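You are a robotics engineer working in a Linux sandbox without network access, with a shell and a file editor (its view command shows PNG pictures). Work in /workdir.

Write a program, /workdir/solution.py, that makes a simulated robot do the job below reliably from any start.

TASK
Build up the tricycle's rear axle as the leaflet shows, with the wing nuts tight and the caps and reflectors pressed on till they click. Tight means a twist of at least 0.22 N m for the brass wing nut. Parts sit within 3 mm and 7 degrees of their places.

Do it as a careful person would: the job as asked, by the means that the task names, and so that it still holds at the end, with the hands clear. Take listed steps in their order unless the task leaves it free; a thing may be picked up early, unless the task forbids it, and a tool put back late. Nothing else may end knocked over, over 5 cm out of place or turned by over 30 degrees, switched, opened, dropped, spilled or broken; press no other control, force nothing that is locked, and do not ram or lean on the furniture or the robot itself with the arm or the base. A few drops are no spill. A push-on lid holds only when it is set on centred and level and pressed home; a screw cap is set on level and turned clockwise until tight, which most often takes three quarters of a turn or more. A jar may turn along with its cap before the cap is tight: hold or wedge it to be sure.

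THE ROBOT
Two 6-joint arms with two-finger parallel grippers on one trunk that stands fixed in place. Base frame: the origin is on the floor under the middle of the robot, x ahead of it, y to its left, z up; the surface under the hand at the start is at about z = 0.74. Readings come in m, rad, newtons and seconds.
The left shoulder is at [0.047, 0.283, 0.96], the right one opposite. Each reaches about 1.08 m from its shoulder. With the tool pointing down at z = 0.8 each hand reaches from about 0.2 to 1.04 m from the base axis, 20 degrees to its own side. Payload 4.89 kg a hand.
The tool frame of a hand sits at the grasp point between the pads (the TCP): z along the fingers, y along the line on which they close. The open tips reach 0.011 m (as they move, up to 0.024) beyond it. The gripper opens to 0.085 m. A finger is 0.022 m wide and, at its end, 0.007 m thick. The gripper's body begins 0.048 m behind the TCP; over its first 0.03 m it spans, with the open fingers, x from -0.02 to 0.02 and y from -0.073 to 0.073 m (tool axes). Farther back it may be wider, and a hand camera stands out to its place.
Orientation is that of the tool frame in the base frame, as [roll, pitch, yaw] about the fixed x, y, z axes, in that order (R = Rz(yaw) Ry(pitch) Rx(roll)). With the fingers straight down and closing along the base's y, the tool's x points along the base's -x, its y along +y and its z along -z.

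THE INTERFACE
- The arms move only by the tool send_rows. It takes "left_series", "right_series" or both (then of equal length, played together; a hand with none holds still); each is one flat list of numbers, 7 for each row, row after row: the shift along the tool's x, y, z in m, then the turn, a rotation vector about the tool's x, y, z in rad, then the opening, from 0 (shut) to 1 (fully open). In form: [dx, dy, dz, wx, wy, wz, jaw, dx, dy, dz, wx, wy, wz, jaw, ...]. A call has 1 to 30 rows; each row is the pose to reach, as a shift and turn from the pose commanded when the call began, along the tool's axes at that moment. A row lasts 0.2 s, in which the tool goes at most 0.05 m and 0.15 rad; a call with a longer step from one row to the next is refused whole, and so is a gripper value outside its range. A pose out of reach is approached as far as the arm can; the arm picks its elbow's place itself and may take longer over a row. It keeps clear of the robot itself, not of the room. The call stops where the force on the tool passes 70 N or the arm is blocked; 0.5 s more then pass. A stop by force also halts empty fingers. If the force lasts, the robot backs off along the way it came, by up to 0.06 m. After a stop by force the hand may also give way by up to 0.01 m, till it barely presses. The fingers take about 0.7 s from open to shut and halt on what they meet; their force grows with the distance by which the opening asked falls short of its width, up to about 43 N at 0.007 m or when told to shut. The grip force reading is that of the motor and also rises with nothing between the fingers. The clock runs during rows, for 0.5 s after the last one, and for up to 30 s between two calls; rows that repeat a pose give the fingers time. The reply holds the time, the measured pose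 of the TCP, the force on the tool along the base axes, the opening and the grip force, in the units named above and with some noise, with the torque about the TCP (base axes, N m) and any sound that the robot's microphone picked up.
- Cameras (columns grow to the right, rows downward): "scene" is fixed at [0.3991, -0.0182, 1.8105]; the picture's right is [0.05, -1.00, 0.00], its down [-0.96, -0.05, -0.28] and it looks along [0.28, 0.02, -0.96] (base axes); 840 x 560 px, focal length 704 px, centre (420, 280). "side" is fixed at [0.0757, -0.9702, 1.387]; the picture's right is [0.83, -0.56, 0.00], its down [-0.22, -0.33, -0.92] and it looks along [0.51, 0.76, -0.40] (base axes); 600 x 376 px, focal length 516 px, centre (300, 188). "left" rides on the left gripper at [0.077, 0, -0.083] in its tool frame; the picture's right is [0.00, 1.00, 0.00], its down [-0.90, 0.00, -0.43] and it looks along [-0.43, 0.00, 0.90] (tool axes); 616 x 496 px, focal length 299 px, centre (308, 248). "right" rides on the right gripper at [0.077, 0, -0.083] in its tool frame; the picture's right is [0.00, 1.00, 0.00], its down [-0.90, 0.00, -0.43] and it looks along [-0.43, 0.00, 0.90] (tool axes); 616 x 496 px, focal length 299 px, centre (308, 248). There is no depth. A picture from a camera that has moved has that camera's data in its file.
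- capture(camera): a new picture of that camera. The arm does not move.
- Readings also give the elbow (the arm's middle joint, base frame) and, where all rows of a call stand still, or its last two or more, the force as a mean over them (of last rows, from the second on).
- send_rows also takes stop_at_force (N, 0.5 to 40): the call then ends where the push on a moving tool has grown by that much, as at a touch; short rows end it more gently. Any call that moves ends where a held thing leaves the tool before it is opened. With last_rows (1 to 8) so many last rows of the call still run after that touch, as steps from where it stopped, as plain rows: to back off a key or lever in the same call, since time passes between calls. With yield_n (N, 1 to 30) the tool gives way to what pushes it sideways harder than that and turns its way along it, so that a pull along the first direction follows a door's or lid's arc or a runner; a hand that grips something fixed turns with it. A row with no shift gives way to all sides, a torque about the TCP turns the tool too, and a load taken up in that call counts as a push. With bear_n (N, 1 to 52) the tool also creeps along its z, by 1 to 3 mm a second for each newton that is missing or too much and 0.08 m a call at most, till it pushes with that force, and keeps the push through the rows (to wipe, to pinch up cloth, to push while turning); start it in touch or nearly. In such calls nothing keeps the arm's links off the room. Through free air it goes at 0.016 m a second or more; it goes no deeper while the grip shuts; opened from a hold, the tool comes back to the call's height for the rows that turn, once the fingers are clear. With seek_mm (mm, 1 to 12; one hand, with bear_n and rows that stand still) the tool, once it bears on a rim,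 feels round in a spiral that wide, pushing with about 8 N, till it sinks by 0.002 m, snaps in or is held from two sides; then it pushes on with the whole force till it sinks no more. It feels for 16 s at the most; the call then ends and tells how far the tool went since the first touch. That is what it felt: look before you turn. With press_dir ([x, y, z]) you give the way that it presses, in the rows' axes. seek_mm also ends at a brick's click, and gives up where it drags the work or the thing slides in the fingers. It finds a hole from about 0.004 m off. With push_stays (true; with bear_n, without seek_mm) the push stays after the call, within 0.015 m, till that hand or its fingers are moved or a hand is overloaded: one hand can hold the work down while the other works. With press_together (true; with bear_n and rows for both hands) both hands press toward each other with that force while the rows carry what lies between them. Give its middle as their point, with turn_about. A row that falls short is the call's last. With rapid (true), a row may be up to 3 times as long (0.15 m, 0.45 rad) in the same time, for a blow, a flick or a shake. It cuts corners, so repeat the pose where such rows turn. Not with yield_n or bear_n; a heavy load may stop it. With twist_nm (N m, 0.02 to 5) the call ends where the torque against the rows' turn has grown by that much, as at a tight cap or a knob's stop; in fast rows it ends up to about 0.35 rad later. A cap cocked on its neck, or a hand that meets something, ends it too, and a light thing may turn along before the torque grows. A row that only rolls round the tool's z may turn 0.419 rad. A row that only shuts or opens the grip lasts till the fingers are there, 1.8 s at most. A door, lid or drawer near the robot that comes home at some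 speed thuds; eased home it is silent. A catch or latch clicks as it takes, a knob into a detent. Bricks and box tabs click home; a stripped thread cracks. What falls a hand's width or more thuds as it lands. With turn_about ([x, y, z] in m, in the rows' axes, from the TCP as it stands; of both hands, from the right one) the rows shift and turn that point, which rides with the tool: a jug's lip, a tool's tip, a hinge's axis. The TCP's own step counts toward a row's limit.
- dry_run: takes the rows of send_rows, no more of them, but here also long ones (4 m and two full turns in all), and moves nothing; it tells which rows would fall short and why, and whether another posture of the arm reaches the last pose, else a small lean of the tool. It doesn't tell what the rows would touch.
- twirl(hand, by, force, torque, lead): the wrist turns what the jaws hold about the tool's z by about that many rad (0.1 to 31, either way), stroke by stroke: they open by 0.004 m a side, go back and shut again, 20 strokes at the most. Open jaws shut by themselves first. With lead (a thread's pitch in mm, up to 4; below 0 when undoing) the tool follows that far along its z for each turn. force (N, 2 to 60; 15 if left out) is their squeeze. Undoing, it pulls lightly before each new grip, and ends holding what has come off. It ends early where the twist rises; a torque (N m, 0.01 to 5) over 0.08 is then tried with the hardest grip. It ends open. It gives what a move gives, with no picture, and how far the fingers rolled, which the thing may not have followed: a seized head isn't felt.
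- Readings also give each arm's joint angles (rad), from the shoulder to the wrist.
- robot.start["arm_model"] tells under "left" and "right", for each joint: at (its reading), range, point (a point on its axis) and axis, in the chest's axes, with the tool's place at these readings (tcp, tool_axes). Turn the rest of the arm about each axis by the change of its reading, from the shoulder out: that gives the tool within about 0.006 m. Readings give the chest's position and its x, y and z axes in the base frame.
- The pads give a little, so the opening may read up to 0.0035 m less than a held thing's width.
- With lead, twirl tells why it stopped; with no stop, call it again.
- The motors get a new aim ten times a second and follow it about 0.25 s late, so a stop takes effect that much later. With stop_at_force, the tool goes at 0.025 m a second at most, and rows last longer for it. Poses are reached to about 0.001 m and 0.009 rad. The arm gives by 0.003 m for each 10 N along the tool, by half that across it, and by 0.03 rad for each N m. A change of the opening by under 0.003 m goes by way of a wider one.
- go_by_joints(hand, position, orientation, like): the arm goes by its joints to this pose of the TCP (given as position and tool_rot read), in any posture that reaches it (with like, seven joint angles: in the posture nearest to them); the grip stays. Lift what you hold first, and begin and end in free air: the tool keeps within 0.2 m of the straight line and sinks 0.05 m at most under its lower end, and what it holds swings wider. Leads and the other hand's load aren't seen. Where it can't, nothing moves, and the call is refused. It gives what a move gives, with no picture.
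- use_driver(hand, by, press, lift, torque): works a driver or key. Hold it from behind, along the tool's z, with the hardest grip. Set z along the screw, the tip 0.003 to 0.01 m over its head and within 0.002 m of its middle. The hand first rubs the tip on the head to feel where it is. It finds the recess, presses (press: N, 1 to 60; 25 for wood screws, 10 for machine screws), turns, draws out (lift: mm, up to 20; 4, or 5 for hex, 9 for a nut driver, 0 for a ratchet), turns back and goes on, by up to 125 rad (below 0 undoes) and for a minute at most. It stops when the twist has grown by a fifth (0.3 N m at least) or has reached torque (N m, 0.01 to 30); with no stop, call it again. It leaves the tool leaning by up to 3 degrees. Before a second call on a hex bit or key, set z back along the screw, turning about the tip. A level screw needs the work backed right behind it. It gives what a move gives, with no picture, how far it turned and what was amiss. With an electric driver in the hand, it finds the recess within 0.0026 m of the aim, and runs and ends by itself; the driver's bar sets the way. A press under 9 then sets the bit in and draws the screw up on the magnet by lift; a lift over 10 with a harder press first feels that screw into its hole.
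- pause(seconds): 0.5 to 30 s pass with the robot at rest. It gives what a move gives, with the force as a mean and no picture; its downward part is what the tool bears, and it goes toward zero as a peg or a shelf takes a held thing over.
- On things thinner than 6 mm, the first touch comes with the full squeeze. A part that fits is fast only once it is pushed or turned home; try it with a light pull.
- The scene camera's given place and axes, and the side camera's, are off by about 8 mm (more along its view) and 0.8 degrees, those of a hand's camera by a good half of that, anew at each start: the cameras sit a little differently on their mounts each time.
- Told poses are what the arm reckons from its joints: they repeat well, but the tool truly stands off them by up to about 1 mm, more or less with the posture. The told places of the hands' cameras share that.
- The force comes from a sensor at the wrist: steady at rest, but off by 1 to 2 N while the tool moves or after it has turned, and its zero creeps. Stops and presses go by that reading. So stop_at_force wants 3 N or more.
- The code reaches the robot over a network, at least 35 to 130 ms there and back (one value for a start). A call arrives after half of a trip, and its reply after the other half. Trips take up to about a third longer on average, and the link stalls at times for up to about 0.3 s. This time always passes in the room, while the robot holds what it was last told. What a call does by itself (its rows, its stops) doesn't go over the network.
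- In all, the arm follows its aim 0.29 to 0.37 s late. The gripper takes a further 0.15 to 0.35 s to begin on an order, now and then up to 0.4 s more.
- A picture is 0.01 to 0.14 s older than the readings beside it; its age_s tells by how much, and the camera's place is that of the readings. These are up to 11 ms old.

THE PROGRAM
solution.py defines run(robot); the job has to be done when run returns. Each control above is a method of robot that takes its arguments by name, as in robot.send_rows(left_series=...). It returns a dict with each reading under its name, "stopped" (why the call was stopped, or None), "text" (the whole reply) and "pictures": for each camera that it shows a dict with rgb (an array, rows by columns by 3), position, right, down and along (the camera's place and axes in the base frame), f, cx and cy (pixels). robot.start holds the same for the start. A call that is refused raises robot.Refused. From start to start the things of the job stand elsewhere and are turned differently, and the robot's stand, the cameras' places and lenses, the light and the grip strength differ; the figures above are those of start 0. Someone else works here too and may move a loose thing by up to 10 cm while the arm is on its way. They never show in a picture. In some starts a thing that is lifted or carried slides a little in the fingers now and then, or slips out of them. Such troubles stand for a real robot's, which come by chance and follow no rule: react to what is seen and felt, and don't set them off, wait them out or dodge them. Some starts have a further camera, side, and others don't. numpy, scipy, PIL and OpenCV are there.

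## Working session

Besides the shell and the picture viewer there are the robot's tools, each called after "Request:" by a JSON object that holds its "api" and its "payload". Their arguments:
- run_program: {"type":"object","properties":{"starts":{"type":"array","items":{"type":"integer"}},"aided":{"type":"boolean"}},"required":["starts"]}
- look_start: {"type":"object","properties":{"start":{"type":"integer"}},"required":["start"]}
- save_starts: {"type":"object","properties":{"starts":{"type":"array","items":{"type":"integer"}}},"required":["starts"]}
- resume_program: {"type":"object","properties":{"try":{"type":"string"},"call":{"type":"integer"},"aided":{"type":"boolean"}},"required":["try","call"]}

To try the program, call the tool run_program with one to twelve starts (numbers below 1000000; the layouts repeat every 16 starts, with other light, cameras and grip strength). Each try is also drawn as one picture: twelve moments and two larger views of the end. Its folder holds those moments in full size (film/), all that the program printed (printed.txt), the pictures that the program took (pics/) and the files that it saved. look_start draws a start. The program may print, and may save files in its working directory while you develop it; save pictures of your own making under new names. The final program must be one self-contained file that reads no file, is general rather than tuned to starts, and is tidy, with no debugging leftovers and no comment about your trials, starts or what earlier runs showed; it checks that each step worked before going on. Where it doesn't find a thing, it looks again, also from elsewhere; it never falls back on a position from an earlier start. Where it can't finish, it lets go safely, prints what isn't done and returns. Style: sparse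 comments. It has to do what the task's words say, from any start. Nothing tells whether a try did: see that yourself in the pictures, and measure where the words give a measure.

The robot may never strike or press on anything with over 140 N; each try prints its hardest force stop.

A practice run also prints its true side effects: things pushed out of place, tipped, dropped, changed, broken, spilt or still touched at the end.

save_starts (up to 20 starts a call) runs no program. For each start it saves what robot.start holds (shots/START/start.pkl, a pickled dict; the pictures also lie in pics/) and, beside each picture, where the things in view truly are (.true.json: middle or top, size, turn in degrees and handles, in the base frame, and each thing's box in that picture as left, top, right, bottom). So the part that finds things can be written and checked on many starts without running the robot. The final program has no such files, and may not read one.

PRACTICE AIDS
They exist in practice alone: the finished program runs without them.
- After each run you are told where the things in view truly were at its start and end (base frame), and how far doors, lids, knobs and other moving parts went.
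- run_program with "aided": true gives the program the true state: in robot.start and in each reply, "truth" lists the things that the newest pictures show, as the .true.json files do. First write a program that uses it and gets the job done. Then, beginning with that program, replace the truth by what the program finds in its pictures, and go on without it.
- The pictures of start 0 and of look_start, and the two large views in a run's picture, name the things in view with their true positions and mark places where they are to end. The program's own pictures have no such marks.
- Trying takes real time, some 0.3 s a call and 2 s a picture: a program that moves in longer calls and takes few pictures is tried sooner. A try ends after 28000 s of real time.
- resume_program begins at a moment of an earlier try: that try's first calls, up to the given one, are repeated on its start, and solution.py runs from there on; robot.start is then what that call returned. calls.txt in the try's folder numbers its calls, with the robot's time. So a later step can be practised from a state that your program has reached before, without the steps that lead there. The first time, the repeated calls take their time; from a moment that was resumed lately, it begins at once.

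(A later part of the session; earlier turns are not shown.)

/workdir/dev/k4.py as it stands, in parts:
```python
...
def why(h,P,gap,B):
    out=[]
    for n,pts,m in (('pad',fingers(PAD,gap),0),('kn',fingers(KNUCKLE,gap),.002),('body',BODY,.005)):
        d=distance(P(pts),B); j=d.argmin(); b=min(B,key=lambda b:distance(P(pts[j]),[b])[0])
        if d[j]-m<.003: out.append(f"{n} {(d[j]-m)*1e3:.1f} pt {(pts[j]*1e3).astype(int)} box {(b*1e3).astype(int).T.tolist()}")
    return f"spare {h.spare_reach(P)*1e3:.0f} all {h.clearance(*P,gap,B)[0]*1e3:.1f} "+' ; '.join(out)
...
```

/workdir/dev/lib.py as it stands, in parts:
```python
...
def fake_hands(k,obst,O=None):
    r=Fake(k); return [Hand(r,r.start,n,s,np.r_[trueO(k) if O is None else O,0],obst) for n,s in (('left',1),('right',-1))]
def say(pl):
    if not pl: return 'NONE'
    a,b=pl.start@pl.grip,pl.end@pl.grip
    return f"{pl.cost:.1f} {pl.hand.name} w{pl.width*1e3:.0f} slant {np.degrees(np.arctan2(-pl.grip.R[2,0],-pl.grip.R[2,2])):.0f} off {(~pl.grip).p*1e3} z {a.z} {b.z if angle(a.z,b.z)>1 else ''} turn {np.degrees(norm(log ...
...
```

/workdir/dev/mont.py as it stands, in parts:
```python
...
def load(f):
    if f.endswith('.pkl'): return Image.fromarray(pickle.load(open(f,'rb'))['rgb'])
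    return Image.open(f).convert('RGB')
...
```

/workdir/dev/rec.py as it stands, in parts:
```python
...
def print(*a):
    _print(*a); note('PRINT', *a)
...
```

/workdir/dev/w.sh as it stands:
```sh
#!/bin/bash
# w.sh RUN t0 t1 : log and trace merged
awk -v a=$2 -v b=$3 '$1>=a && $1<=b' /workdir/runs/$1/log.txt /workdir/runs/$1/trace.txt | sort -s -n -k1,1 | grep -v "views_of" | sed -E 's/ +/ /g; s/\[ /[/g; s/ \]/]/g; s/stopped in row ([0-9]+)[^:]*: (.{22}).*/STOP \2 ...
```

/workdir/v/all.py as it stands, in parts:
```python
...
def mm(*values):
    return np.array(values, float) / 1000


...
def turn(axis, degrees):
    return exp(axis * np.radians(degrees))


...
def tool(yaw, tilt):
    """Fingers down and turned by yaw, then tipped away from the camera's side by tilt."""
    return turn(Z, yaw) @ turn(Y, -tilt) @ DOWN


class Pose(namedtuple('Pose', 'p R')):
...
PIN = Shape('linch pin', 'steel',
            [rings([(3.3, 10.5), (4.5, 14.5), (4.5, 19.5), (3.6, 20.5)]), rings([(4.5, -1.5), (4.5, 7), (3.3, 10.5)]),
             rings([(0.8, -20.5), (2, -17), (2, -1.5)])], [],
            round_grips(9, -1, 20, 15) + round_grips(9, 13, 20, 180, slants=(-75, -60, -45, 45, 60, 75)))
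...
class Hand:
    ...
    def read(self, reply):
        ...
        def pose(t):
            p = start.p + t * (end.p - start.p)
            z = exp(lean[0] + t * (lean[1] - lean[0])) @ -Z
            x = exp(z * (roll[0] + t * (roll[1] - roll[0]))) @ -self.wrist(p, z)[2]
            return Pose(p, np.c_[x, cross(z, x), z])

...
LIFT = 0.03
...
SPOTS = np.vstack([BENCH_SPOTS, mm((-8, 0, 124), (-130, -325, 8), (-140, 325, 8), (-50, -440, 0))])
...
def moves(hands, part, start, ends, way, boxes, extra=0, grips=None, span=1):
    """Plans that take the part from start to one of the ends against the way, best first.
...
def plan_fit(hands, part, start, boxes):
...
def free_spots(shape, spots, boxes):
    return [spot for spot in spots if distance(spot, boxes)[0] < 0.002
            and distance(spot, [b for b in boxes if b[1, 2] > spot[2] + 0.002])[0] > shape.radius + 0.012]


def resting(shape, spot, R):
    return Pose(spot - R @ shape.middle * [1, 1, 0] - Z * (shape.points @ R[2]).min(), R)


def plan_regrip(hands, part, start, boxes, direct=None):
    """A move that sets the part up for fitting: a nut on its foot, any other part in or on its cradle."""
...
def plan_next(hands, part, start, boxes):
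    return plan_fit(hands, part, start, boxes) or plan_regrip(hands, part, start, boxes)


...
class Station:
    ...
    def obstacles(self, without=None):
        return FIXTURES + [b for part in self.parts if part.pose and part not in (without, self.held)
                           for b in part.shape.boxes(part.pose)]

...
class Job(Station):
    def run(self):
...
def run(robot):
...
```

```bash
cd /workdir && grep -n "left wheel" runs/021_start142/log.txt | head -1; awk '/DROP left wheel/{f=1} f{print} /FAILED/{exit}' runs/021_start142/log.txt | sed -E 's/ +/ /g; s/\[ /[/g' | cut -c1-150
```

```text
55: 327.1 plan left wheel 0.1 left w22 off [ 0.  0. 75.] tilt 0>0 turn 0 to [ -3. 131. 100.]
 343.9 DROP left wheel [3.7 226. 190.1]
 347.0 PRINT left wheel: the part has slipped in the left hand
 361.3 inspect left wheel [50. 350. 79.3] [15.2 350.5 38.5] 0 0.9656 0.4856
 371.3 inspect left wheel [50. 350. 79.3] [14.7 350.9 39.2] 0 0.9652 0.449
 375.9 inspect left wheel [50. 350. 79.3] [13.5 350.7 40.6] 6.668 0.966 0.5867
 375.9 plan left wheel 5.5 left w24 off [14.3 0. 29.6] tilt 44>45 turn 90 to [-3. 131. 100.]
 383.4 sight left wheel [-0.3 0.2 0. ] 0.46
 389.3 gripped [0.3 -0.4 0.4] 0.0223 [-0.2 0.1 0.4]
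 396.1 sight left wheel [0. 0.2 1.3] 0.38
 400.1 rim [0.1 62.8 0.4]
 418.6 sought [0.4 61.1 2.6]
 419.8 slid 61.08 [-0. 2.1 -2.1] True
 422.1 slid 60.7 [-0.6 1.4 -3.2] True
 424.5 slid 60.89 [-0.5 1.8 -3.1] True
 426.9 slid 61.1 [-0.4 1.3 -3.1] True
 429.3 slid 61.09 [-0.2 2.2 -2.4] True
 431.7 slid 60.89 [-1. 1.9 -2.8] True
 431.7 PRINT left wheel: it does not slide home
 441.6 lowered [-0. -0.7 10.4] True
 456.1 inspect left wheel [13.1 350.3 40.6] [-18.9 351.4 20.3] 0 0.9416 0.4207
 460.8 inspect left wheel [13.1 350.3 40.6] [-20. 348.9 26. ] 14.75 0.9638 0.4487
 469.2 inspect left wheel [13.1 350.3 40.6] [-20.1 348.9 26.8] 14.97 0.9617 0.4769
 469.2 plan left wheel 5.3 left w24 off [-14.3 0. 29.6] tilt 33>45 turn 94 to [-3. 131. 100.]
 477.8 sight left wheel [1.3 0.1 0. ] 0.37
 477.8 PRINT left wheel: it is not where it was
 494.6 inspect left wheel [-20.1 348.9 26.8] [-19. 348.2 30.6] 14.97 0.9648 0.5852
 494.6 plan left wheel 5.3 left w24 off [-14.3 0. 29.6] tilt 36>45 turn 92 to [-3. 131. 100.]
 505.2 sight left wheel [0.6 0.1 0. ] 0.51
 511.1 gripped [0.6 0.2 1.4] 0.0232 [-1. -0.1 2.8]
 513.4 PRINT left wheel: the part has slipped in the left hand
 534.2 inspect left wheel [-19. 348.2 29.4] [-17.5 347.1 30.9] 14.97 0.9659 0.5823
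 534.2 plan left wheel 5.3 left w24 off [-14.3 0. 29.6] tilt 36>45 turn 92 to [-3. 131. 100.]
 544.4 sight left wheel [0.4 0.1 0. ] 0.51
 550.5 gripped [-0.1 -0.5 1.2] 0.0232 [-1.3 0.7 4.8]
 553.1 PRINT left wheel: the part has slipped in the left hand
 574.1 inspect left wheel [-17.5 347.1 29.9] [-18.2 348. 30.6] 14.97 0.9654 0.5774
 578.9 inspect left wheel [-17.5 347.1 29.9] [-18.2 348. 30.6] 14.97 0.9659 0.5588
 584.3 inspect left wheel [-17.5 347.1 29.9] [-18.2 348. 30.5] 14.97 0.9653 0.5654
 584.3 plan left wheel 5.3 left w24 off [-14.3 0. 29.6] tilt 36>45 turn 93 to [-3. 131. 100.]
 593.5 sight left wheel [-0.2 -0.1 0. ] 0.47
 599.4 gripped [-0.2 0.1 0.3] 0.0229 [-0.7 -0.6 0.9]
 606.4 sight left wheel [0. -0.6 -1.3] 0.38
 610.3 rim [0.2 63. 0.2]
 622.7 sought [-0.5 51.3 5.2]
 623.9 slid 51.23 [0.3 1.4 -3.8] True
 626.3 slid 51.3 [-0. 0.9 -4. ] True
 628.6 slid 51.33 [-0.2 1.2 -4.4] True
 631.0 slid 51.32 [-0.5 1.5 -4.1] True
 633.4 slid 51 [0.5 0.1 -3.6] True
 635.8 slid 51.02 [0.1 1.6 -3.8] True
 635.8 PRINT left wheel: it does not slide home
 648.3 lowered [-0.3 -1.3 1.6] True
 668.7 inspect left wheel [-18.7 346.6 30.6] [-20. 349.6 30.1] 14.97 0.9645 0.6006
 668.7 plan left wheel 5.6 left w24 off [11.2 0. 31.9] tilt 16>60 turn 104 to [-3. 131. 100.]
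 673.6 sight left wheel [-1.1 0.2 0. ] 0.58
 679.8 gripped [-0.1 0. 0.2] 0.0229 [-0.2 1.6 1.2]
 687.1 sight left wheel [0. -0.7 0.5] 0.34
 691.2 rim [0.5 62.3 0.7]
 698.0 sought [-0.9 51.6 2.5]
 699.2 slid 51.12 [-0.4 0.1 -3.8] True
 701.7 slid 51.12 [-0.4 1.3 -4.5] True
 704.0 slid 50.62 [0.8 -0.1 -4.4] True
 706.4 slid 50.32 [-0.8 1.2 -4.6] True
 708.9 slid 48.91 [0.3 -0.8 -3.9] True
 711.3 slid 48.72 [-0.3 0.9 -5.5] True
 711.3 PRINT left wheel: it does not slide home
 725.1 lowered [-1.3 -0.3 0.5] True
 738.7 inspect left wheel [-22.4 349.4 28.7] [-23.3 349.4 31.5] 14.97 0.9673 0.5821
 738.7 plan left wheel 5.6 left w24 off [-11.2 0. 31.9] tilt 19>60 turn 100 to [-3. 131. 100.]
 744.7 sight left wheel [1.3 -0.1 0. ] 0.54
 750.6 gripped [0.3 -0.3 -0.2] 0.0223 [-0.8 -0.3 0. ]
 757.7 sight left wheel [0. -1.1 0.2] 0.27
 761.2 rim [0.2 65.3 -0.4]
 768.0 sought [-2.3 52.2 -2.1]
 769.2 slid 52.17 [-0.1 0.4 -4.3] True
 771.7 slid 51.76 [0.2 0.1 -3.4] True
 774.1 slid 50.96 [0.1 0.3 -4.5] True
 776.4 slid 50.56 [0.3 0.6 -4.3] True
 778.8 slid 49.54 [-0.6 0.4 -2.7] True
 781.3 slid 47.86 [-0. 0.1 -4.1] True
 781.3 PRINT left wheel: it does not slide home
 791.8 lowered [-0.7 1. 12.8] True
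 811.3 inspect left wheel [-22.7 350.3 31.5] [-21.3 356. 29.8] 14.97 0.9612 0.5933
 811.3 PRINT FAILED left wheel the left wheel has not gone on in 8 attempts
```

```bash
cd /workdir && cat dev/tr.py dev/sh.py; python dev/tr.py 021_start142 wheel 340 800 | cut -c1-170 | head -50; cat src/40_fit.py src/42_edges.py src/44_find.py
```

```text
exec(open('/workdir/dev/lib.py').read())
# tr.py RUN name t0 t1 : truth of a thing at each look
r=sys.argv[1]; S=load_run('runs/'+r); O=trueO(int(r.split('start')[1])); last=None
for s in S:
    if float(sys.argv[3])<=s['t']<=float(sys.argv[4]):
        L=[f"{np.round((np.array(t['centre'])-O)*1e3).astype(int)} yaw {t['yaw']:.0f} tilt {t['tilt']}" for t in s['truth'] or [] if sys.argv[2] in t['name']]
        if L!=last: print(s['t'],s['hand'],s['who'][1:3],L)
        last=L
exec(open('/workdir/dev/lib.py').read())
# sh.py RUN scale t1 t2 ... : pictures nearest these times
S=load_run('runs/'+sys.argv[1]); k=float(sys.argv[2]); T=[]
for t in map(float,sys.argv[3:]):
    s=min(S,key=lambda s:abs(s['t']-t)); im=cv2.resize(np.ascontiguousarray(picture(s['file'])['rgb']),None,fx=k,fy=k,interpolation=cv2.INTER_AREA); cv2.putText(im,f"{s['t']}",(2,12),0,.4,(255,255,0)); T.append(im)
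show(T,min(len(T),int(1600/(616*k))))
353.9 left ['inspect', 'find'] ['[ 14 350  41] yaw 69 tilt 174', '[  -3 -131  100] yaw 0 tilt 90']
396.1 left ['offer', 'fit'] ['[ -3 207  99] yaw 8 tilt 93', '[  -3 -131  100] yaw 0 tilt 90']
448.4 left ['inspect', 'find'] ['[-19 348  32] yaw 82 tilt 163', '[  -3 -131  100] yaw 0 tilt 90']
521.0 left ['inspect', 'find'] ['[-17 347  32] yaw 82 tilt 162', '[  -3 -131  100] yaw 0 tilt 90']
561.1 left ['inspect', 'find'] ['[-18 347  32] yaw 80 tilt 163', '[  -3 -131  100] yaw 0 tilt 90']
606.4 left ['offer', 'fit'] ['[ -2 208  98] yaw 3 tilt 96', '[  -3 -131  100] yaw 0 tilt 90']
655.1 left ['inspect', 'find'] ['[-19 349  31] yaw 67 tilt 163', '[  -3 -131  100] yaw 0 tilt 90']
687.1 left ['offer', 'fit'] ['[ -2 210  98] yaw -5 tilt 103', '[  -3 -131  100] yaw 0 tilt 90']
731.0 left ['inspect', 'find'] ['[-23 349  31] yaw 53 tilt 163', '[  -3 -131  100] yaw 0 tilt 90']
757.7 left ['offer', 'fit'] ['[ -3 207  93] yaw -7 tilt 108', '[  -3 -131  100] yaw 0 tilt 90']
797.7 left ['inspect', 'find'] ['[-21 356  32] yaw 42 tilt 163', '[  -3 -131  100] yaw 0 tilt 90']


def colour_map(view, colour):
    """How much each pixel has this colour, and how far that can be told."""
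    light, green, blue = view.hues()
    grey, plain = green * blue, np.float32(view.no_finger * view.no_grey)
    if colour == 'brass':
        glare = ramp(light, 170, 210) * ramp(green, 0.86, 0.92)
        seen = np.maximum(ramp(green - blue, 0.17, 0.31) * ramp(green, 0.45, 0.55), glare * plain)
        sure = np.maximum(seen, view.no_finger * (1 - glare))
    elif colour == 'orange':
        seen = ramp(green, 0.64, 0.54) * ramp(blue, 0.55, 0.4)
        sure = np.maximum(seen, view.no_finger)
    else:
        wood = cv2.medianBlur(np.uint8(100 * np.clip(grey, 0.44, 1 if colour == 'steel' else 0.6)), 71) / np.float32(100)
        seen, sure = ramp(grey - wood, 0.08, 0.2) * ramp(green, 0.7, 0.82), plain
        if colour in ('black', 'wheel'):
            seen = np.maximum(seen, ramp(75 * grey - light, -8, 4))
        if colour == 'wheel':
            seen = np.maximum(seen, ramp(blue - green, 0.05, 0.2))
    return seen * (sure > 0) * view.no_brass, sure * view.no_brass


def hull_of(uv):
    return cv2.convexHull(uv.astype(np.float32), returnPoints=False)[:, 0]


def outside(uv, corners):
    """Distance in pixels from the convex hull of the corners, below zero within it."""
    hull = corners[hull_of(corners)]
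    normals = (np.roll(hull, -1, 0) - hull)[:, ::-1] * [1, -1]
    normals /= norm(normals, axis=1, keepdims=True) + 1e-12
    return (normals @ uv.T - (normals * hull).sum(1, keepdims=True)).max(0)


class Patch:
    """The pixels of a view round the spot where a part is thought to be."""

    def __init__(self, view, shape, middle, boxes):
        self.view, self.shape = view, shape
        depth = max((middle - view.o) @ view.R[:, 2], 0.05)
        self.scale = view.f / depth
        radius = (shape.radius + 0.013) * self.scale
        self.step = int(radius / 30) + 1
        steps = np.arange(-radius, radius, self.step)
        grid = lattice(steps, steps)
        self.uv = np.round(grid[norm(grid, axis=1) < radius] + view.project(middle))
        points = view.o + view.rays(self.uv) * depth
        self.seen, sure = [view.sample(cv2.GaussianBlur(image, (0, 0), 0.35 * self.step), points)
                           for image in colour_map(view, shape.colour)]
        standing = [b for b in boxes if b[1, 2] > middle[2] - 0.004]
        self.weight = sure * ~hidden(view.o, points, standing)

    def outline(self, pose):
        d = np.min([outside(self.uv, self.view.project(pose(piece))) for piece in self.shape.pieces], 0)
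        if self.shape.bore:
            d = np.maximum(d, -np.max([outside(self.uv, self.view.project(pose(rim))) for rim in self.shape.bore], 0))
        return d

    def misfit(self, pose, blur):
        model = 0.5 - 0.5 * np.tanh(self.outline(pose) / (blur * (0.6 + 0.4 * self.step)))
        return self.weight * (model - self.seen) * (self.step / self.scale / self.shape.radius)

    def overlap(self, pose):
        d = self.outline(pose)
        model, near = self.weight * (d < 0), self.weight * (d < 0.005 * self.scale)
        return np.array([2 * model @ self.seen, model.sum() + near @ self.seen, 0.3 * (d < 0).sum()]) / len(d)


def agreement(patches, pose):
    """From 0 to 1: how well the part in this pose covers its colour in the pictures."""
    shared, both, least = sum(patch.overlap(pose) for patch in patches)
    return shared / max(both, least, 1e-9)


def refine(patches, pose, turns):
    """The pose near this one that covers the part's colour best."""
    shape, turns = patches[0].shape, np.reshape(turns, (-1, 3))
    middle = pose(shape.middle)

    def moved(v):
        R = exp(v[3:] @ turns)
        return Pose(middle + shape.radius * v[:3] + R @ (pose.p - middle), R @ pose.R)

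    def misfit(v):
        return np.concatenate([patch.misfit(moved(v), 2) for patch in patches] + [0.05 * v])

    return moved(least_squares(misfit, np.zeros(3 + len(turns)), x_scale=0.2, xtol=2e-2, ftol=3e-3, max_nfev=12).x)


def centre_of(patches, guess):
    """Where the rays through the colour's centre in each patch meet."""
    A, b = np.diag([0.001, 0.001, 0.1]), np.zeros(3)
    for patch in patches:
        mass = patch.seen ** 2 * patch.weight
        if mass.sum() > 3:
            ray = unit(patch.view.rays(mass @ patch.uv / mass.sum()))
            across = np.eye(3) - np.outer(ray, ray)
            A, b = A + across, b + across @ (patch.view.o - guess)
    return guess + np.linalg.solve(A, b)


def edge_points(view, shape, pose, boxes):
    """Points on the part's outline and rims that the view shows, with their normals in the picture."""
    pieces = [pose(piece) for piece in shape.pieces]
    corners = [view.project(piece) for piece in pieces]
    loops = [piece[hull_of(uv)] for piece, uv in zip(pieces, corners)]
    facing_us = pose.z @ unit(view.o - pose.p)
    loops += [pose(rim) for rim in shape.rims if facing_us * np.sign(rim[0, 2] - shape.middle[2]) > 0.25]
    spacing, found = max(2, 0.07 * shape.radius * view.f / norm(view.o - pose.p)), []
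    for k, loop in enumerate(loops):
        loop = np.vstack([loop, loop[:1]])
        sides = np.diff(view.project(loop), axis=0)
        along = np.r_[0, np.cumsum(norm(sides, axis=1))]
        at = np.arange(0.1, min(along[-1], 200 * spacing), spacing)
        points = np.array([np.interp(at, along, column) for column in loop.T]).T
        sides, uv = sides[np.searchsorted(along, at) - 1], view.project(points)
        shown = (view.sample(view.no_finger, points) > 0) & ~hidden(view.o, points + 0.015 * (view.o - points), boxes)
        for other in corners[:k] + corners[k + 1:] if k < len(pieces) else []:
            shown &= outside(uv, other) > 0.5
        found.append(np.c_[points, sides[:, ::-1] * [1, -1] / norm(sides, axis=1, keepdims=True)][shown])
    return np.split(np.vstack(found), [3], axis=1)


def edge_strength(view, points, normals, offsets):
    """From 0 to 1: how plain an edge lies at each of these pixel offsets from each point."""
    across = np.r_[offsets[0] - [1.5, 1, 0.5], offsets, offsets[-1] + [0.5, 1, 1.5]]
    lines = view.project(points)[:, None] + across[:, None] * normals[:, None]
    tones = np.mean([cv2.remap(view.tones, np.float32(lines + aside * normals[:, None, ::-1] * [1, -1]), None,
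                               cv2.INTER_CUBIC, borderMode=cv2.BORDER_REPLICATE) for aside in (-1, 0, 1)], 0)
    steps = norm(tones[:, 4:] - tones[:, :-4], axis=2)
    crest = steps[:, 1:-1] >= np.maximum(steps[:, 2:], steps[:, :-2])
    return crest * steps[:, 1:-1] ** 2 / (steps[:, 1:-1] ** 2 + 0.15 ** 2)


def snap(views, shape, pose, boxes, shifts=np.eye(3), turns=np.eye(3), reaches=(5, 4, 3, 2, 2, 1.5, 1.2, 1.2)):
    """Draws the pose onto the edges in the views; also gives the share of its edges that are seen."""
    shifts, turns = np.reshape(shifts, (-1, 3)), np.reshape(turns, (-1, 3)) / shape.radius
    offsets, share = np.arange(-10, 10.1, 0.5), 0
    for reach in reaches:
        middle, rows, strengths = pose(shape.middle), [], []
        for view in views:
            points, normals = edge_points(view, shape, pose, boxes)
            if len(points):
                c = (points - view.o) @ view.R
                slope = np.c_[normals, -(normals * c[:, :2]).sum(1) / c[:, 2]] @ view.R.T * view.f / c[:, 2:]
                rows.append(np.c_[slope @ shifts.T, np.cross(points - middle, slope) @ turns.T])
                strengths.append(edge_strength(view, points, normals, offsets))
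        if not rows:
            return pose, 0
        rows, likely = np.vstack(rows), np.vstack(strengths) * np.exp(-0.5 * (offsets / reach) ** 2)
        weights, share = likely.max(1), likely.max(1).mean()
        v = np.linalg.solve(rows.T * weights @ rows + 2e6 * np.eye(rows.shape[1]),
                            rows.T * weights @ offsets[likely.argmax(1)])
        R = exp(v[len(shifts):] @ turns)
        pose = Pose(middle + v[:len(shifts)] @ shifts + R @ (pose.p - middle), R @ pose.R)
    return pose, share


Fit = namedtuple('Fit', 'pose colour edges')


def socket_showing(views, shape, pose):
    """Above zero if the dark hole of a cap or reflector is at the end that this pose has it at."""
    votes = 0
    for view, end in itertools.product(views, (-1, 1)):
        face = Pose(pose(end * shape.points[:, 2].max() * Z), pose.R)
        if end * pose.z @ unit(view.o - face.p) > 0.3:
            hole, around = [np.median(view.sample(view.raw[..., 0], face(rings([(r, 0)])))) + 3 for r in (1.7, 8)]
            votes -= end * np.clip(np.log(around / hole) - 0.3, -0.3, 0.3)
    return votes


def squared_up(shape, pose, within):
    """The pose with its axis upright or level, if it is nearly so."""
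    for axis in (Z, -Z, pose.z * [1, 1, 0]):
        if angle(pose.z, axis) < within:
            R = exp(swing(pose.z, axis)) @ pose.R
            return Pose(pose(shape.middle) - R @ shape.middle, R)
    return pose


def find_pose(views, shape, middle, boxes, guesses):
    """Pose of a part that lies somehow near this spot, and how well its colour and its edges show."""
    def patches_at(spot):
        return [Patch(view, shape, spot, boxes) for view in views]

    def trial(patches, pose, turns, bonus):
        pose, edges = snap(views, shape, pose, boxes, turns=turns)
        colour = agreement(patches, pose)
        socket = socket_showing(views, shape, pose) if shape in (CAP, REFLECTOR) else 0
        return edges + colour + 0.2 * socket + bonus, pose, colour, turns

    trials = [trial(patches_at(guess(shape.middle)), guess, Z, 0.1) for guess in guesses]
    for _ in range(3):
        middle = centre_of(patches_at(middle), middle)
    patches = patches_at(middle)
    for tilt in (0, 45, 90) if shape.reversible or shape is TREAD else (0, 45, 90, 125, 180):
        turns = [turn(Z, yaw) @ turn(X, tilt) for yaw in range(0, 360, 20)]
        poses = [Pose(middle - R @ shape.middle, R) for R in turns]
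        costs = np.array([sum(norm(patch.misfit(pose, 3)) ** 2 for patch in patches) for pose in poses])
        dips = [k for k in costs.argsort() if costs[k] <= min(costs[k - 1], costs[k - len(costs) + 1])]
        for k in dips[:3 if tilt % 180 else 1]:
            trials.append(trial(patches, refine(patches, poses[k], np.eye(3)), np.eye(3), 0))
            if tilt % 90 == 0:
                trials.append(trial(patches, refine(patches, poses[k], Z), Z, 0.06))
    _, pose, colour, turns = max(trials, key=lambda trial: trial[0])
    pose, edges = snap(views, shape, pose, boxes, turns=turns)
    return Fit(squared_up(shape, pose, 4), colour, edges)


CHART = lattice(range(-224, 290, 4), range(-660, 430, 4), (12, 128)).reshape(129, -1, 2, 3) / 1000


def chart_of(views, shape, boxes):
    """For each place just above the bench and the fixtures: how much of the part's colour it shows, and how well."""
    chart, rests = np.zeros((2, CHART.size // 3)), distance(CHART.reshape(-1, 3) - 0.014 * Z, FIXTURES) < 0
    points, grown = CHART.reshape(-1, 3)[rests], np.array(boxes) + [mm(-3, -3, -3), mm(3, 3, 1)]
    for view in views:
        seen, sure = colour_map(view, shape.colour)
        share = view.sample(sure, points) * ~hidden(view.o, points, grown) / norm(points - view.o, axis=1) ** 2
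        chart[:, rests] += share * view.sample(cv2.blur(seen ** 2, (3, 3)), points), share
    return chart.reshape(2, *CHART.shape[:3])


def likely_spots(chart, shape):
    total, weight = [cv2.GaussianBlur(layer, (0, 0), shape.radius / 0.016) for layer in chart]
    score = total / (weight + 3)
    peaks = (score == ndimage.maximum_filter(score, (11, 11, 1))) & (score > 0.12)
    return sorted(zip(score[peaks], CHART[peaks]), key=lambda peak: -peak[0])
```

```bash
cd /workdir && f(){ sed -E 's/ +/ /g; s/\[ /[/g' | cut -c1-150; }; awk '/DROP right linch/{f=1} f{print} /FAILED/{exit}' runs/021_start131/log.txt | f; grep "plan.*nut" runs/021_start131/log.txt | f; echo; grep -B4 -A4 "fallen short" runs/021_start142/log.txt | f; echo; grep -B5 -A4 "no clear way" runs/021_start143/log.txt | f; echo; grep -B9 -A8 "not stayed" runs/021_start128/log.txt | f; cat dev/k4.py
```

```text
 621.0 DROP right linch pin [-24.6 -218.2 153. ]
 623.6 PRINT right linch pin: the part has slipped in the right hand
 637.4 inspect right linch pin [-100. -375. 32.] [-45.6 -362.8 27.2] 90 0.08066 0.2339
 637.4 spot 0.47 [-48. -244. 12.]
 649.2 inspect right linch pin [-48. -244. 12.] [-48.8 -249.7 3.1] 90 0.865 0.5378
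 653.2 inspect right linch pin [-48. -244. 12.] [-49.1 -249.6 3.6] 90 0.8898 0.5411
 661.2 inspect right linch pin [-48. -244. 12.] [-49.1 -249.6 3.5] 90 0.8581 0.5631
 661.2 push right linch pin right [-51.4 -219. 29.2] 18 [-0. -110. 0.]
 698.0 inspect right linch pin [-49. -359.8 4.5] [-48.6 -357.7 0.7] 90 0 0.09717
 698.0 spot 0.51 [-28. -264. 12.]
 710.3 inspect right linch pin [-28. -264. 12.] [-29.6 -265. 3.4] 90 0.834 0.6148
 710.3 PRINT FAILED right linch pin the right linch pin lies where the fingers cannot get at it
 59.7 plan right wing nut 1.8 right w41 off [-3.8 -0. 28.2] tilt 15>15 turn 45 to [-30. -252. 0.]
 121.5 plan left wing nut 5.9 left w41 off [-14.3 -0. 24.4] tilt 45>45 turn 0 to [35. -252. 0.]

1209.7 PRINT left cap: the part has slipped in the left hand
1223.2 inspect left cap [-157. 179.5 21.5] [-82. 205.2 9. ] 180 0.655 0.7831
1232.4 inspect left cap [-82. 205.2 9. ] [-82.4 205.3 9.2] 180 0.6179 0.7733
1232.4 plan left cap 8.3 left w26 off [-5.3 0. 20. ] tilt 60>30 turn 94 to [-157. 179.5 21.5]
1243.4 PRINT left cap: the left arm has fallen short
1255.1 inspect left cap [-82.4 205.3 9.5] [-82.3 205.3 9.3] 180 0.7106 0.8081
1255.1 plan left cap 9.3 left w26 off [5.1 0. 22.3] tilt 45>45 turn 104 to [-157. 179.5 21.5]
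1263.1 sight left cap [-0.2 0.1 0. ] 0.8
1269.0 gripped [0.4 0.2 0.2] 0.0252 [0.1 0.1 -0.1]

 295.9 inspect right wheel [50. -350. 79.3] [42.5 -203.8 53.6] 39.42 0.9757 0.6385
 307.3 inspect right wheel [42.5 -203.8 53.6] [42.3 -204.4 54.6] 40.18 0.9763 0.6395
 307.3 plan right wheel 4.8 right w24 off [-14.3 0. 29.6] tilt 5>45 turn 94 to [-3. -131. 100.]
 314.8 sight right wheel [0.1 -0.5 0. ] 0.55
 320.5 gripped [0.1 -0.4 -0.3] 0.022 [0. -0.4 -0.4]
 322.7 PRINT right wheel: the right hand has no clear way
 332.2 lowered [0.4 -0.4 0.6] True
 348.4 inspect right wheel [42.8 -205.3 54.6] [42.3 -205.6 54.3] 40.18 0.9774 0.6442
 348.4 plan right wheel 5.0 right w24 off [14.3 0. 29.6] tilt 21>45 turn 108 to [-3. -131. 100.]
 354.9 sight right wheel [0.6 0.1 0. ] 0.65

 554.4 spot 0.48 [-100. -192. 12.]
 565.2 inspect left reflector [-100. -192. 12.] [-90.5 -203.5 -9.6] 90 0.413 0.4351
 568.2 spot 0.36 [-100. -228. 12.]
 577.8 inspect left reflector [-100. -228. 12.] [-89.5 -205.7 4.4] 0 0.5743 0.7448
 577.8 plan left reflector 8.0 right w25 off [-7.6 0. 21. ] tilt 45>45 turn 142 to [-65. 48. 102.]
 587.8 sight left reflector [0. 0.5 0. ] 0.75
 593.2 gripped [0.1 -0. -0.5] 0.0243 [-0. 0.1 0. ]
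 602.1 sight left reflector [0. -0. 0.7] 0.81
 609.2 sight left reflector [-2.8 0.3 0. ] 0.9
 609.2 PRINT left reflector: it has not stayed in its place
 622.6 inspect left reflector [-65. 48. 102.] [-64.7 47.9 101.9] 90 0.8194 0.7962
 622.6 plan left reflector 1.7 left w25 off [-3.5 0. 19.2] tilt 15>15 turn 2 to [-65. 48. 102.]
 628.3 sight left reflector [-0.1 0. 0. ] 0.79
 633.8 gripped [-0.2 -0.1 -0.5] 0.0248 [-0.4 -0.5 1. ]
 637.4 pressed 7 -0.2592 [-0.5 -1. 0.2] []
 641.0 pressed 11 -0.2895 [-1.3 -0.5 0.6] []
 644.5 pressed 16 -0.3557 [-0.7 -0.7 0.2] []
 649.1 pressed 22 -0.2381 [0.2 -0. -2.7] []
exec(open('/workdir/dev/lib.py').read())
def why(h,P,gap,B):
    out=[]
    for n,pts,m in (('pad',fingers(PAD,gap),0),('kn',fingers(KNUCKLE,gap),.002),('body',BODY,.005)):
        d=distance(P(pts),B); j=d.argmin(); b=min(B,key=lambda b:distance(P(pts[j]),[b])[0])
        if d[j]-m<.003: out.append(f"{n} {(d[j]-m)*1e3:.1f} pt {(pts[j]*1e3).astype(int)} box {(b*1e3).astype(int).T.tolist()}")
    return f"spare {h.spare_reach(P)*1e3:.0f} all {h.clearance(*P,gap,B)[0]*1e3:.1f} "+' ; '.join(out)
if __name__=='__main__':
  J=Job(None); H=fake_hands(0,J.obstacles)
  for q in J.parts[:2]: q.pose=q.home
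  B=np.array(J.obstacles(J.parts[2]))
  for sx,sy in ((0,0),(0,7),(-20,0),(-30,7),(-30,15),(-40,15)):
    for roll in (0,180):
        R=turn(X,sx)@turn(Y,-sy)@turn(Z,roll)@DOWN; P=Pose(mm(67,96,20)-R[:,2]*tip_reach(0),R)
        print(sx,sy,roll,R[:,2],why(H[0],P,0,B))
```

```bash
cd /workdir && cat > dev/k6.py <<'E'
exec(open('/workdir/dev/k4.py').read().split("if __name__")[0])
def state(run,t):
    S=pickle.load(open(f'runs/{run}/shots.pkl','rb')); s=next(s for s in S if s['t']>t)
    J=Job(None); J.hands=fake_hands(int(run.split('start')[1]),J.hazards)
    for p,q in zip(J.parts,s['poses']): p.pose=q and Pose(*q)
    return J
if __name__=='__main__':
    J=state('021_start131',712); p=J.parts[8]; B=J.obstacles(p); H=J.hands
    print(p.pose.p*1e3,p.pose.z,[q.pose.p*1e3 for q in J.parts[13:15]])
    print(say(plan_fit(H,p,p.pose,B)),say(plan_regrip(H,p,p.pose,B)))
    print(np.array(free_spots(PIN,SPOTS,B))*1e3)
    for s in free_spots(PIN,SPOTS,B):
        ends=[resting(PIN,s,turn(Z,a)@p.pose.R) for a in range(0,360,45)]
        print(s*1e3,[round(m.cost,1) for m in moves(H,p,p.pose,ends,LIFT*Z,B)],[ (lambda m:m and round(m.cost,1))(plan_next(H,p,e,B)) for e in ends])
    for yaw in range(0,360,60):
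        P=Pose(p.pose.p+mm(0,0,23),tool(yaw,0)); print(yaw,why(H[1],P,.018,np.array(B)))
E
python dev/k6.py; dev/w.sh 021_start128 602 612
```

```text
[ -29.55 -265.04    3.39] [-0.01  1.    0.  ] [array([  34.54, -251.11,    0.  ]), array([ -30.14, -250.65,    0.  ])]
NONE NONE
[[ -30.  252.    0.]
 [  35.  252.    0.]
 [-130. -325.    8.]
 [ -50. -440.    0.]]
[-30. 252.   0.] [] [np.float64(15.4), np.float64(15.5), np.float64(16.8), None, None, None, None, None]
[ 35. 252.   0.] [] [np.float64(15.6), np.float64(15.6), np.float64(16.8), None, None, None, None, None]
[-130. -325.    8.] [] [np.float64(14.0), np.float64(14.0), np.float64(13.4), np.float64(14.3), np.float64(14.4), np.float64(14.3), np.float64(14.4), None]
[ -50. -440.    0.] [] [np.float64(12.9), np.float64(13.0), np.float64(13.4), None, None, None, None, None]
0 spare 63 all -3.5 pad -3.5 pt [ 0 16 19] box [[-38, -21], [-259, -242], [0, 10]] ; kn -0.2 pt [-11   9   2] box [[-28, -18], [-269, -255], [3, 22]]
60 spare 63 all -3.5 pad -3.5 pt [-11   9  19] box [[-38, -21], [-259, -242], [0, 10]] ; kn -0.2 pt [ 0 -9  2] box [[-28, -18], [-269, -255], [3, 22]]
120 spare 63 all -3.5 pad -3.5 pt [-11  -9  19] box [[-38, -21], [-259, -242], [0, 10]] ; kn -0.2 pt [ 0 -9  2] box [[-28, -18], [-269, -255], [3, 22]]
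180 spare -1000 all -3.5 pad -3.5 pt [ -5 -16  19] box [[-38, -21], [-259, -242], [0, 10]] ; kn -0.2 pt [-11 -20   2] box [[-41, -31], [-245, -231], [3, 22]]
240 spare 63 all -3.5 pad -3.5 pt [11 -9 19] box [[-38, -21], [-259, -242], [0, 10]] ; kn -0.2 pt [0 9 2] box [[-28, -18], [-269, -255], [3, 22]] ; body -0.7 pt [ 98 -16 -81] box [[-8, 2], [-175, 175], [95, 105]]
300 spare 63 all -3.5 pad -3.5 pt [11  9 19] box [[-38, -21], [-259, -242], [0, 10]] ; kn -0.2 pt [0 9 2] box [[-28, -18], [-269, -255], [3, 22]]
 602.1 sight left reflector [0. -0. 0.7] 0.81
 602.1 right travel<offer [-104.1 48.5 111.] F[3.4 -2.3 2.6] gap 24.3 
 603.3 right move<offer [-95.5 48. 111.4] F[3.4 -2.7 2.2] gap 24.3 
 606.1 right push<offer [-85.7 48.5 110.4] F[0.2 0.9 -0.7] gap 24.3 heard: snap STOP F 
 607.6 right set_opening<let_go [-85.9 48.2 111.6] F[-0. 0.4 0.] gap 34.4 
 609.2 sight left reflector [-2.8 0.3 0.] 0.9
 609.2 PRINT left reflector: it has not stayed in its place
 609.2 right move<let_go [-111. 47.8 136.] F[0.2 -0.2 0.5] gap 34.4 
```

```bash
cd /workdir && grep -A1 -h "stroke" runs/02[01]*/log.txt | sed -E 's/ +/ /g; s/\[ /[/g' | cut -c1-90 | paste - - - | head -24; for s in 129 130 131 141 142 143; do grep -A9 "DROP .* wheel" runs/021_start$s/log.txt | grep -E "DROP|plan" | sed -E 's/ +/ /g; s/\[ /[/g' | cut -c1-90; done
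```

```text
 576.9 stroke 0 [27. 28. 32. 31. 32. 33. 34. 33. 36.] 32 []	 595.5 stroke 1 [26. 31. 32. 31. 32. 33. 32. 33. 33.] 30 []	 622.7 stroke 3 [27. 29. 31. 31. 32. 33. 34. 35. 36.] 32 []
 640.9 stroke 4 [29. 30. 32. 32. 33. 34. 33. 34. 35.] 31 []	 659.4 stroke 5 [29. 31. 31. 32. 31. 33. 32. 31. 33.] 29 []	 686.2 stroke 7 [27. 27. 29. 33. 30. 33. 34. 34. 34.] 32 []
 707.9 stroke 8 [28. 28. 33. 31. 33. 33. 34. 33. 36.] 32 []	 730.3 stroke 9 [27. 29. 31. 33. 35. 37. 37. 41. 46.] 31 []	 741.1 stroke 10 [7. 11. 44. 57.] 7 []
 742.9 sight left wing nut [-0.3 0.3 0. ] 0.81	--	 804.3 stroke 1 [30. 30. 31. 32. 32. 33. 33. 33. 34.] 30 []
 822.6 stroke 2 [26. 31. 31. 31. 30. 32. 33. 33. 33.] 28 []	 841.0 stroke 3 [29. 32. 32. 32. 34. 34. 33. 33. 34.] 30 []	 859.6 stroke 4 [29. 29. 31. 31. 33. 31. 33. 32. 33.] 29 []
 878.1 stroke 5 [29. 30. 31. 31. 31. 32. 31. 31. 34.] 29 []	 904.9 stroke 7 [29. 27. 31. 33. 32. 34. 35. 34. 34.] 31 []	 926.1 stroke 8 [28. 32. 29. 31. 31. 32. 33. 33. 33.] 30 []
 948.5 stroke 9 [29. 31. 30. 31. 31. 33. 32. 33. 35.] 31 []	 967.5 stroke 10 [21. 34. 21. 22. 24. 54. 70.] 23 []	 969.2 sight right wing nut [0.1 -0.5 0. ] 0.75
--	 612.7 stroke 10 [0. 11. 47.] 3 []	 614.5 sight left wing nut [-0.1 0.2 0. ] 0.72
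--	 780.1 stroke 10 [5. 32. 51.] -1 []	 782.0 sight right wing nut [0.4 0.1 0. ] 0.71
--	 784.6 stroke 10 [11. 31. 42. 48. 48. 69.] 9 []	 786.3 sight left wing nut [0.2 0.2 0. ] 0.75
--	 993.8 stroke 10 [9. 6. 9. 41. 64.] 7 []	 995.5 sight right wing nut [0.1 0.3 0. ] 0.77
--	 602.5 stroke 10 [4. 27. 46.] -1 []	 604.2 sight left wing nut [0.4 0. 0. ] 0.67
--	 774.9 stroke 10 [0. 18. 45.] 0 []	 776.6 sight right wing nut [0.9 -0.1 0. ] 0.7
--	 920.7 stroke 1 [27. 27. 31. 33. 32. 34. 35. 35. 35.] 32 []	 938.2 stroke 2 [25. 25. 30. 33. 31. 33. 34. 35. 36.] 32 []
 962.1 stroke 4 [29. 28. 33. 34. 35. 34. 34. 37. 38.] 33 []	 979.5 stroke 5 [27. 31. 33. 33. 35. 34. 36. 37. 38.] 33 []	 997.3 stroke 6 [31. 31. 31. 36. 37. 36. 39. 38. 40.] 36 []
1015.1 stroke 7 [26. 25. 29. 33. 34. 32. 34. 36. 35.] 32 []	1044.8 stroke 9 [30. 29. 34. 34. 35. 34. 36. 37. 37.] 35 []	1066.5 stroke 10 [27. 28. 32. 32. 33. 34. 36. 35. 36.] 33 []
1088.2 stroke 11 [29. 29. 35. 35. 34. 36. 38. 37. 39.] 35 []	1117.5 stroke 13 [26. 32. 36. 36. 41. 49. 53. 62. 72.] 29 []	1119.3 sight left wing nut [0.1 -0.1 0. ] 0.76
--	1263.2 stroke 10 [-4. -1. 39.] -9 []	1265.0 sight right wing nut [-0.1 -0.2 0. ] 0.85
--	 672.4 stroke 10 [-2. 20. 49.] 0 []	 674.0 sight left wing nut [-0.2 0.3 0. ] 0.79
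--	 638.8 stroke 10 [10. 32. 41. 50.] 10 []	 640.5 sight left wing nut [0.4 0.1 0. ] 0.81
--	 826.2 stroke 10 [11. 33. 46. 56.] 11 []	 827.9 sight right wing nut [0.2 -0.1 0. ] 0.77
--	 654.3 stroke 10 [-1. 40.] -8 []	 656.0 sight left wing nut [-0.6 0.7 0. ] 0.85
--	 828.0 stroke 10 [-7. 21. 52.] -13 []	 829.7 sight right wing nut [-0.3 0.6 0. ] 0.83
--	 636.0 stroke 10 [4. 37. 49.] 1 []	 637.7 sight left wing nut [1.1 0.1 0. ] 0.73
 426.9 DROP right wheel [23.8 -279.1 190.2]
 442.7 plan right wheel 0.0 right w22 off [-0. 0. 75.] tilt 0>0 turn 1 to [-3. -131. 100.]
 472.6 plan left wheel 0.0 left w22 off [0. 0. 75.] tilt 0>0 turn 0 to [-3. 131. 100.]
 496.7 DROP left wheel [17. 260.9 190.9]
 513.4 plan left wheel 0.0 left w22 off [0. 0. 75.] tilt 0>0 turn 1 to [-3. 131. 100.]
 380.7 DROP right wheel [-22.8 -207.7 189.8]
 408.6 plan right wheel 5.8 right w24 off [14.3 0. 29.6] tilt 37>47 turn 100 to [-3. -131.
 464.6 DROP left wheel [-2. 260.9 190. ]
 494.5 plan left wheel 5.8 left w24 off [-14.3 0. 29.6] tilt 45>45 turn 129 to [-3. 131. 1
 465.7 DROP right wheel [-3.7 -207.5 189.8]
 502.4 plan right wheel 5.4 right w24 off [14.3 0. 29.6] tilt 36>45 turn 112 to [-3. -131.
 343.9 DROP left wheel [3.7 226. 190.1]
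 375.9 plan left wheel 5.5 left w24 off [14.3 0. 29.6] tilt 44>45 turn 90 to [-3. 131. 100
 274.5 DROP right wheel [10.5 -243.5 189.8]
 307.3 plan right wheel 4.8 right w24 off [-14.3 0. 29.6] tilt 5>45 turn 94 to [-3. -131. 
 407.4 DROP left wheel [-3.3 208.2 189. ]
 423.7 plan left wheel 0.0 left w22 off [0. 0. 75.] tilt 0>0 turn 1 to [-3. 131. 100.]
```

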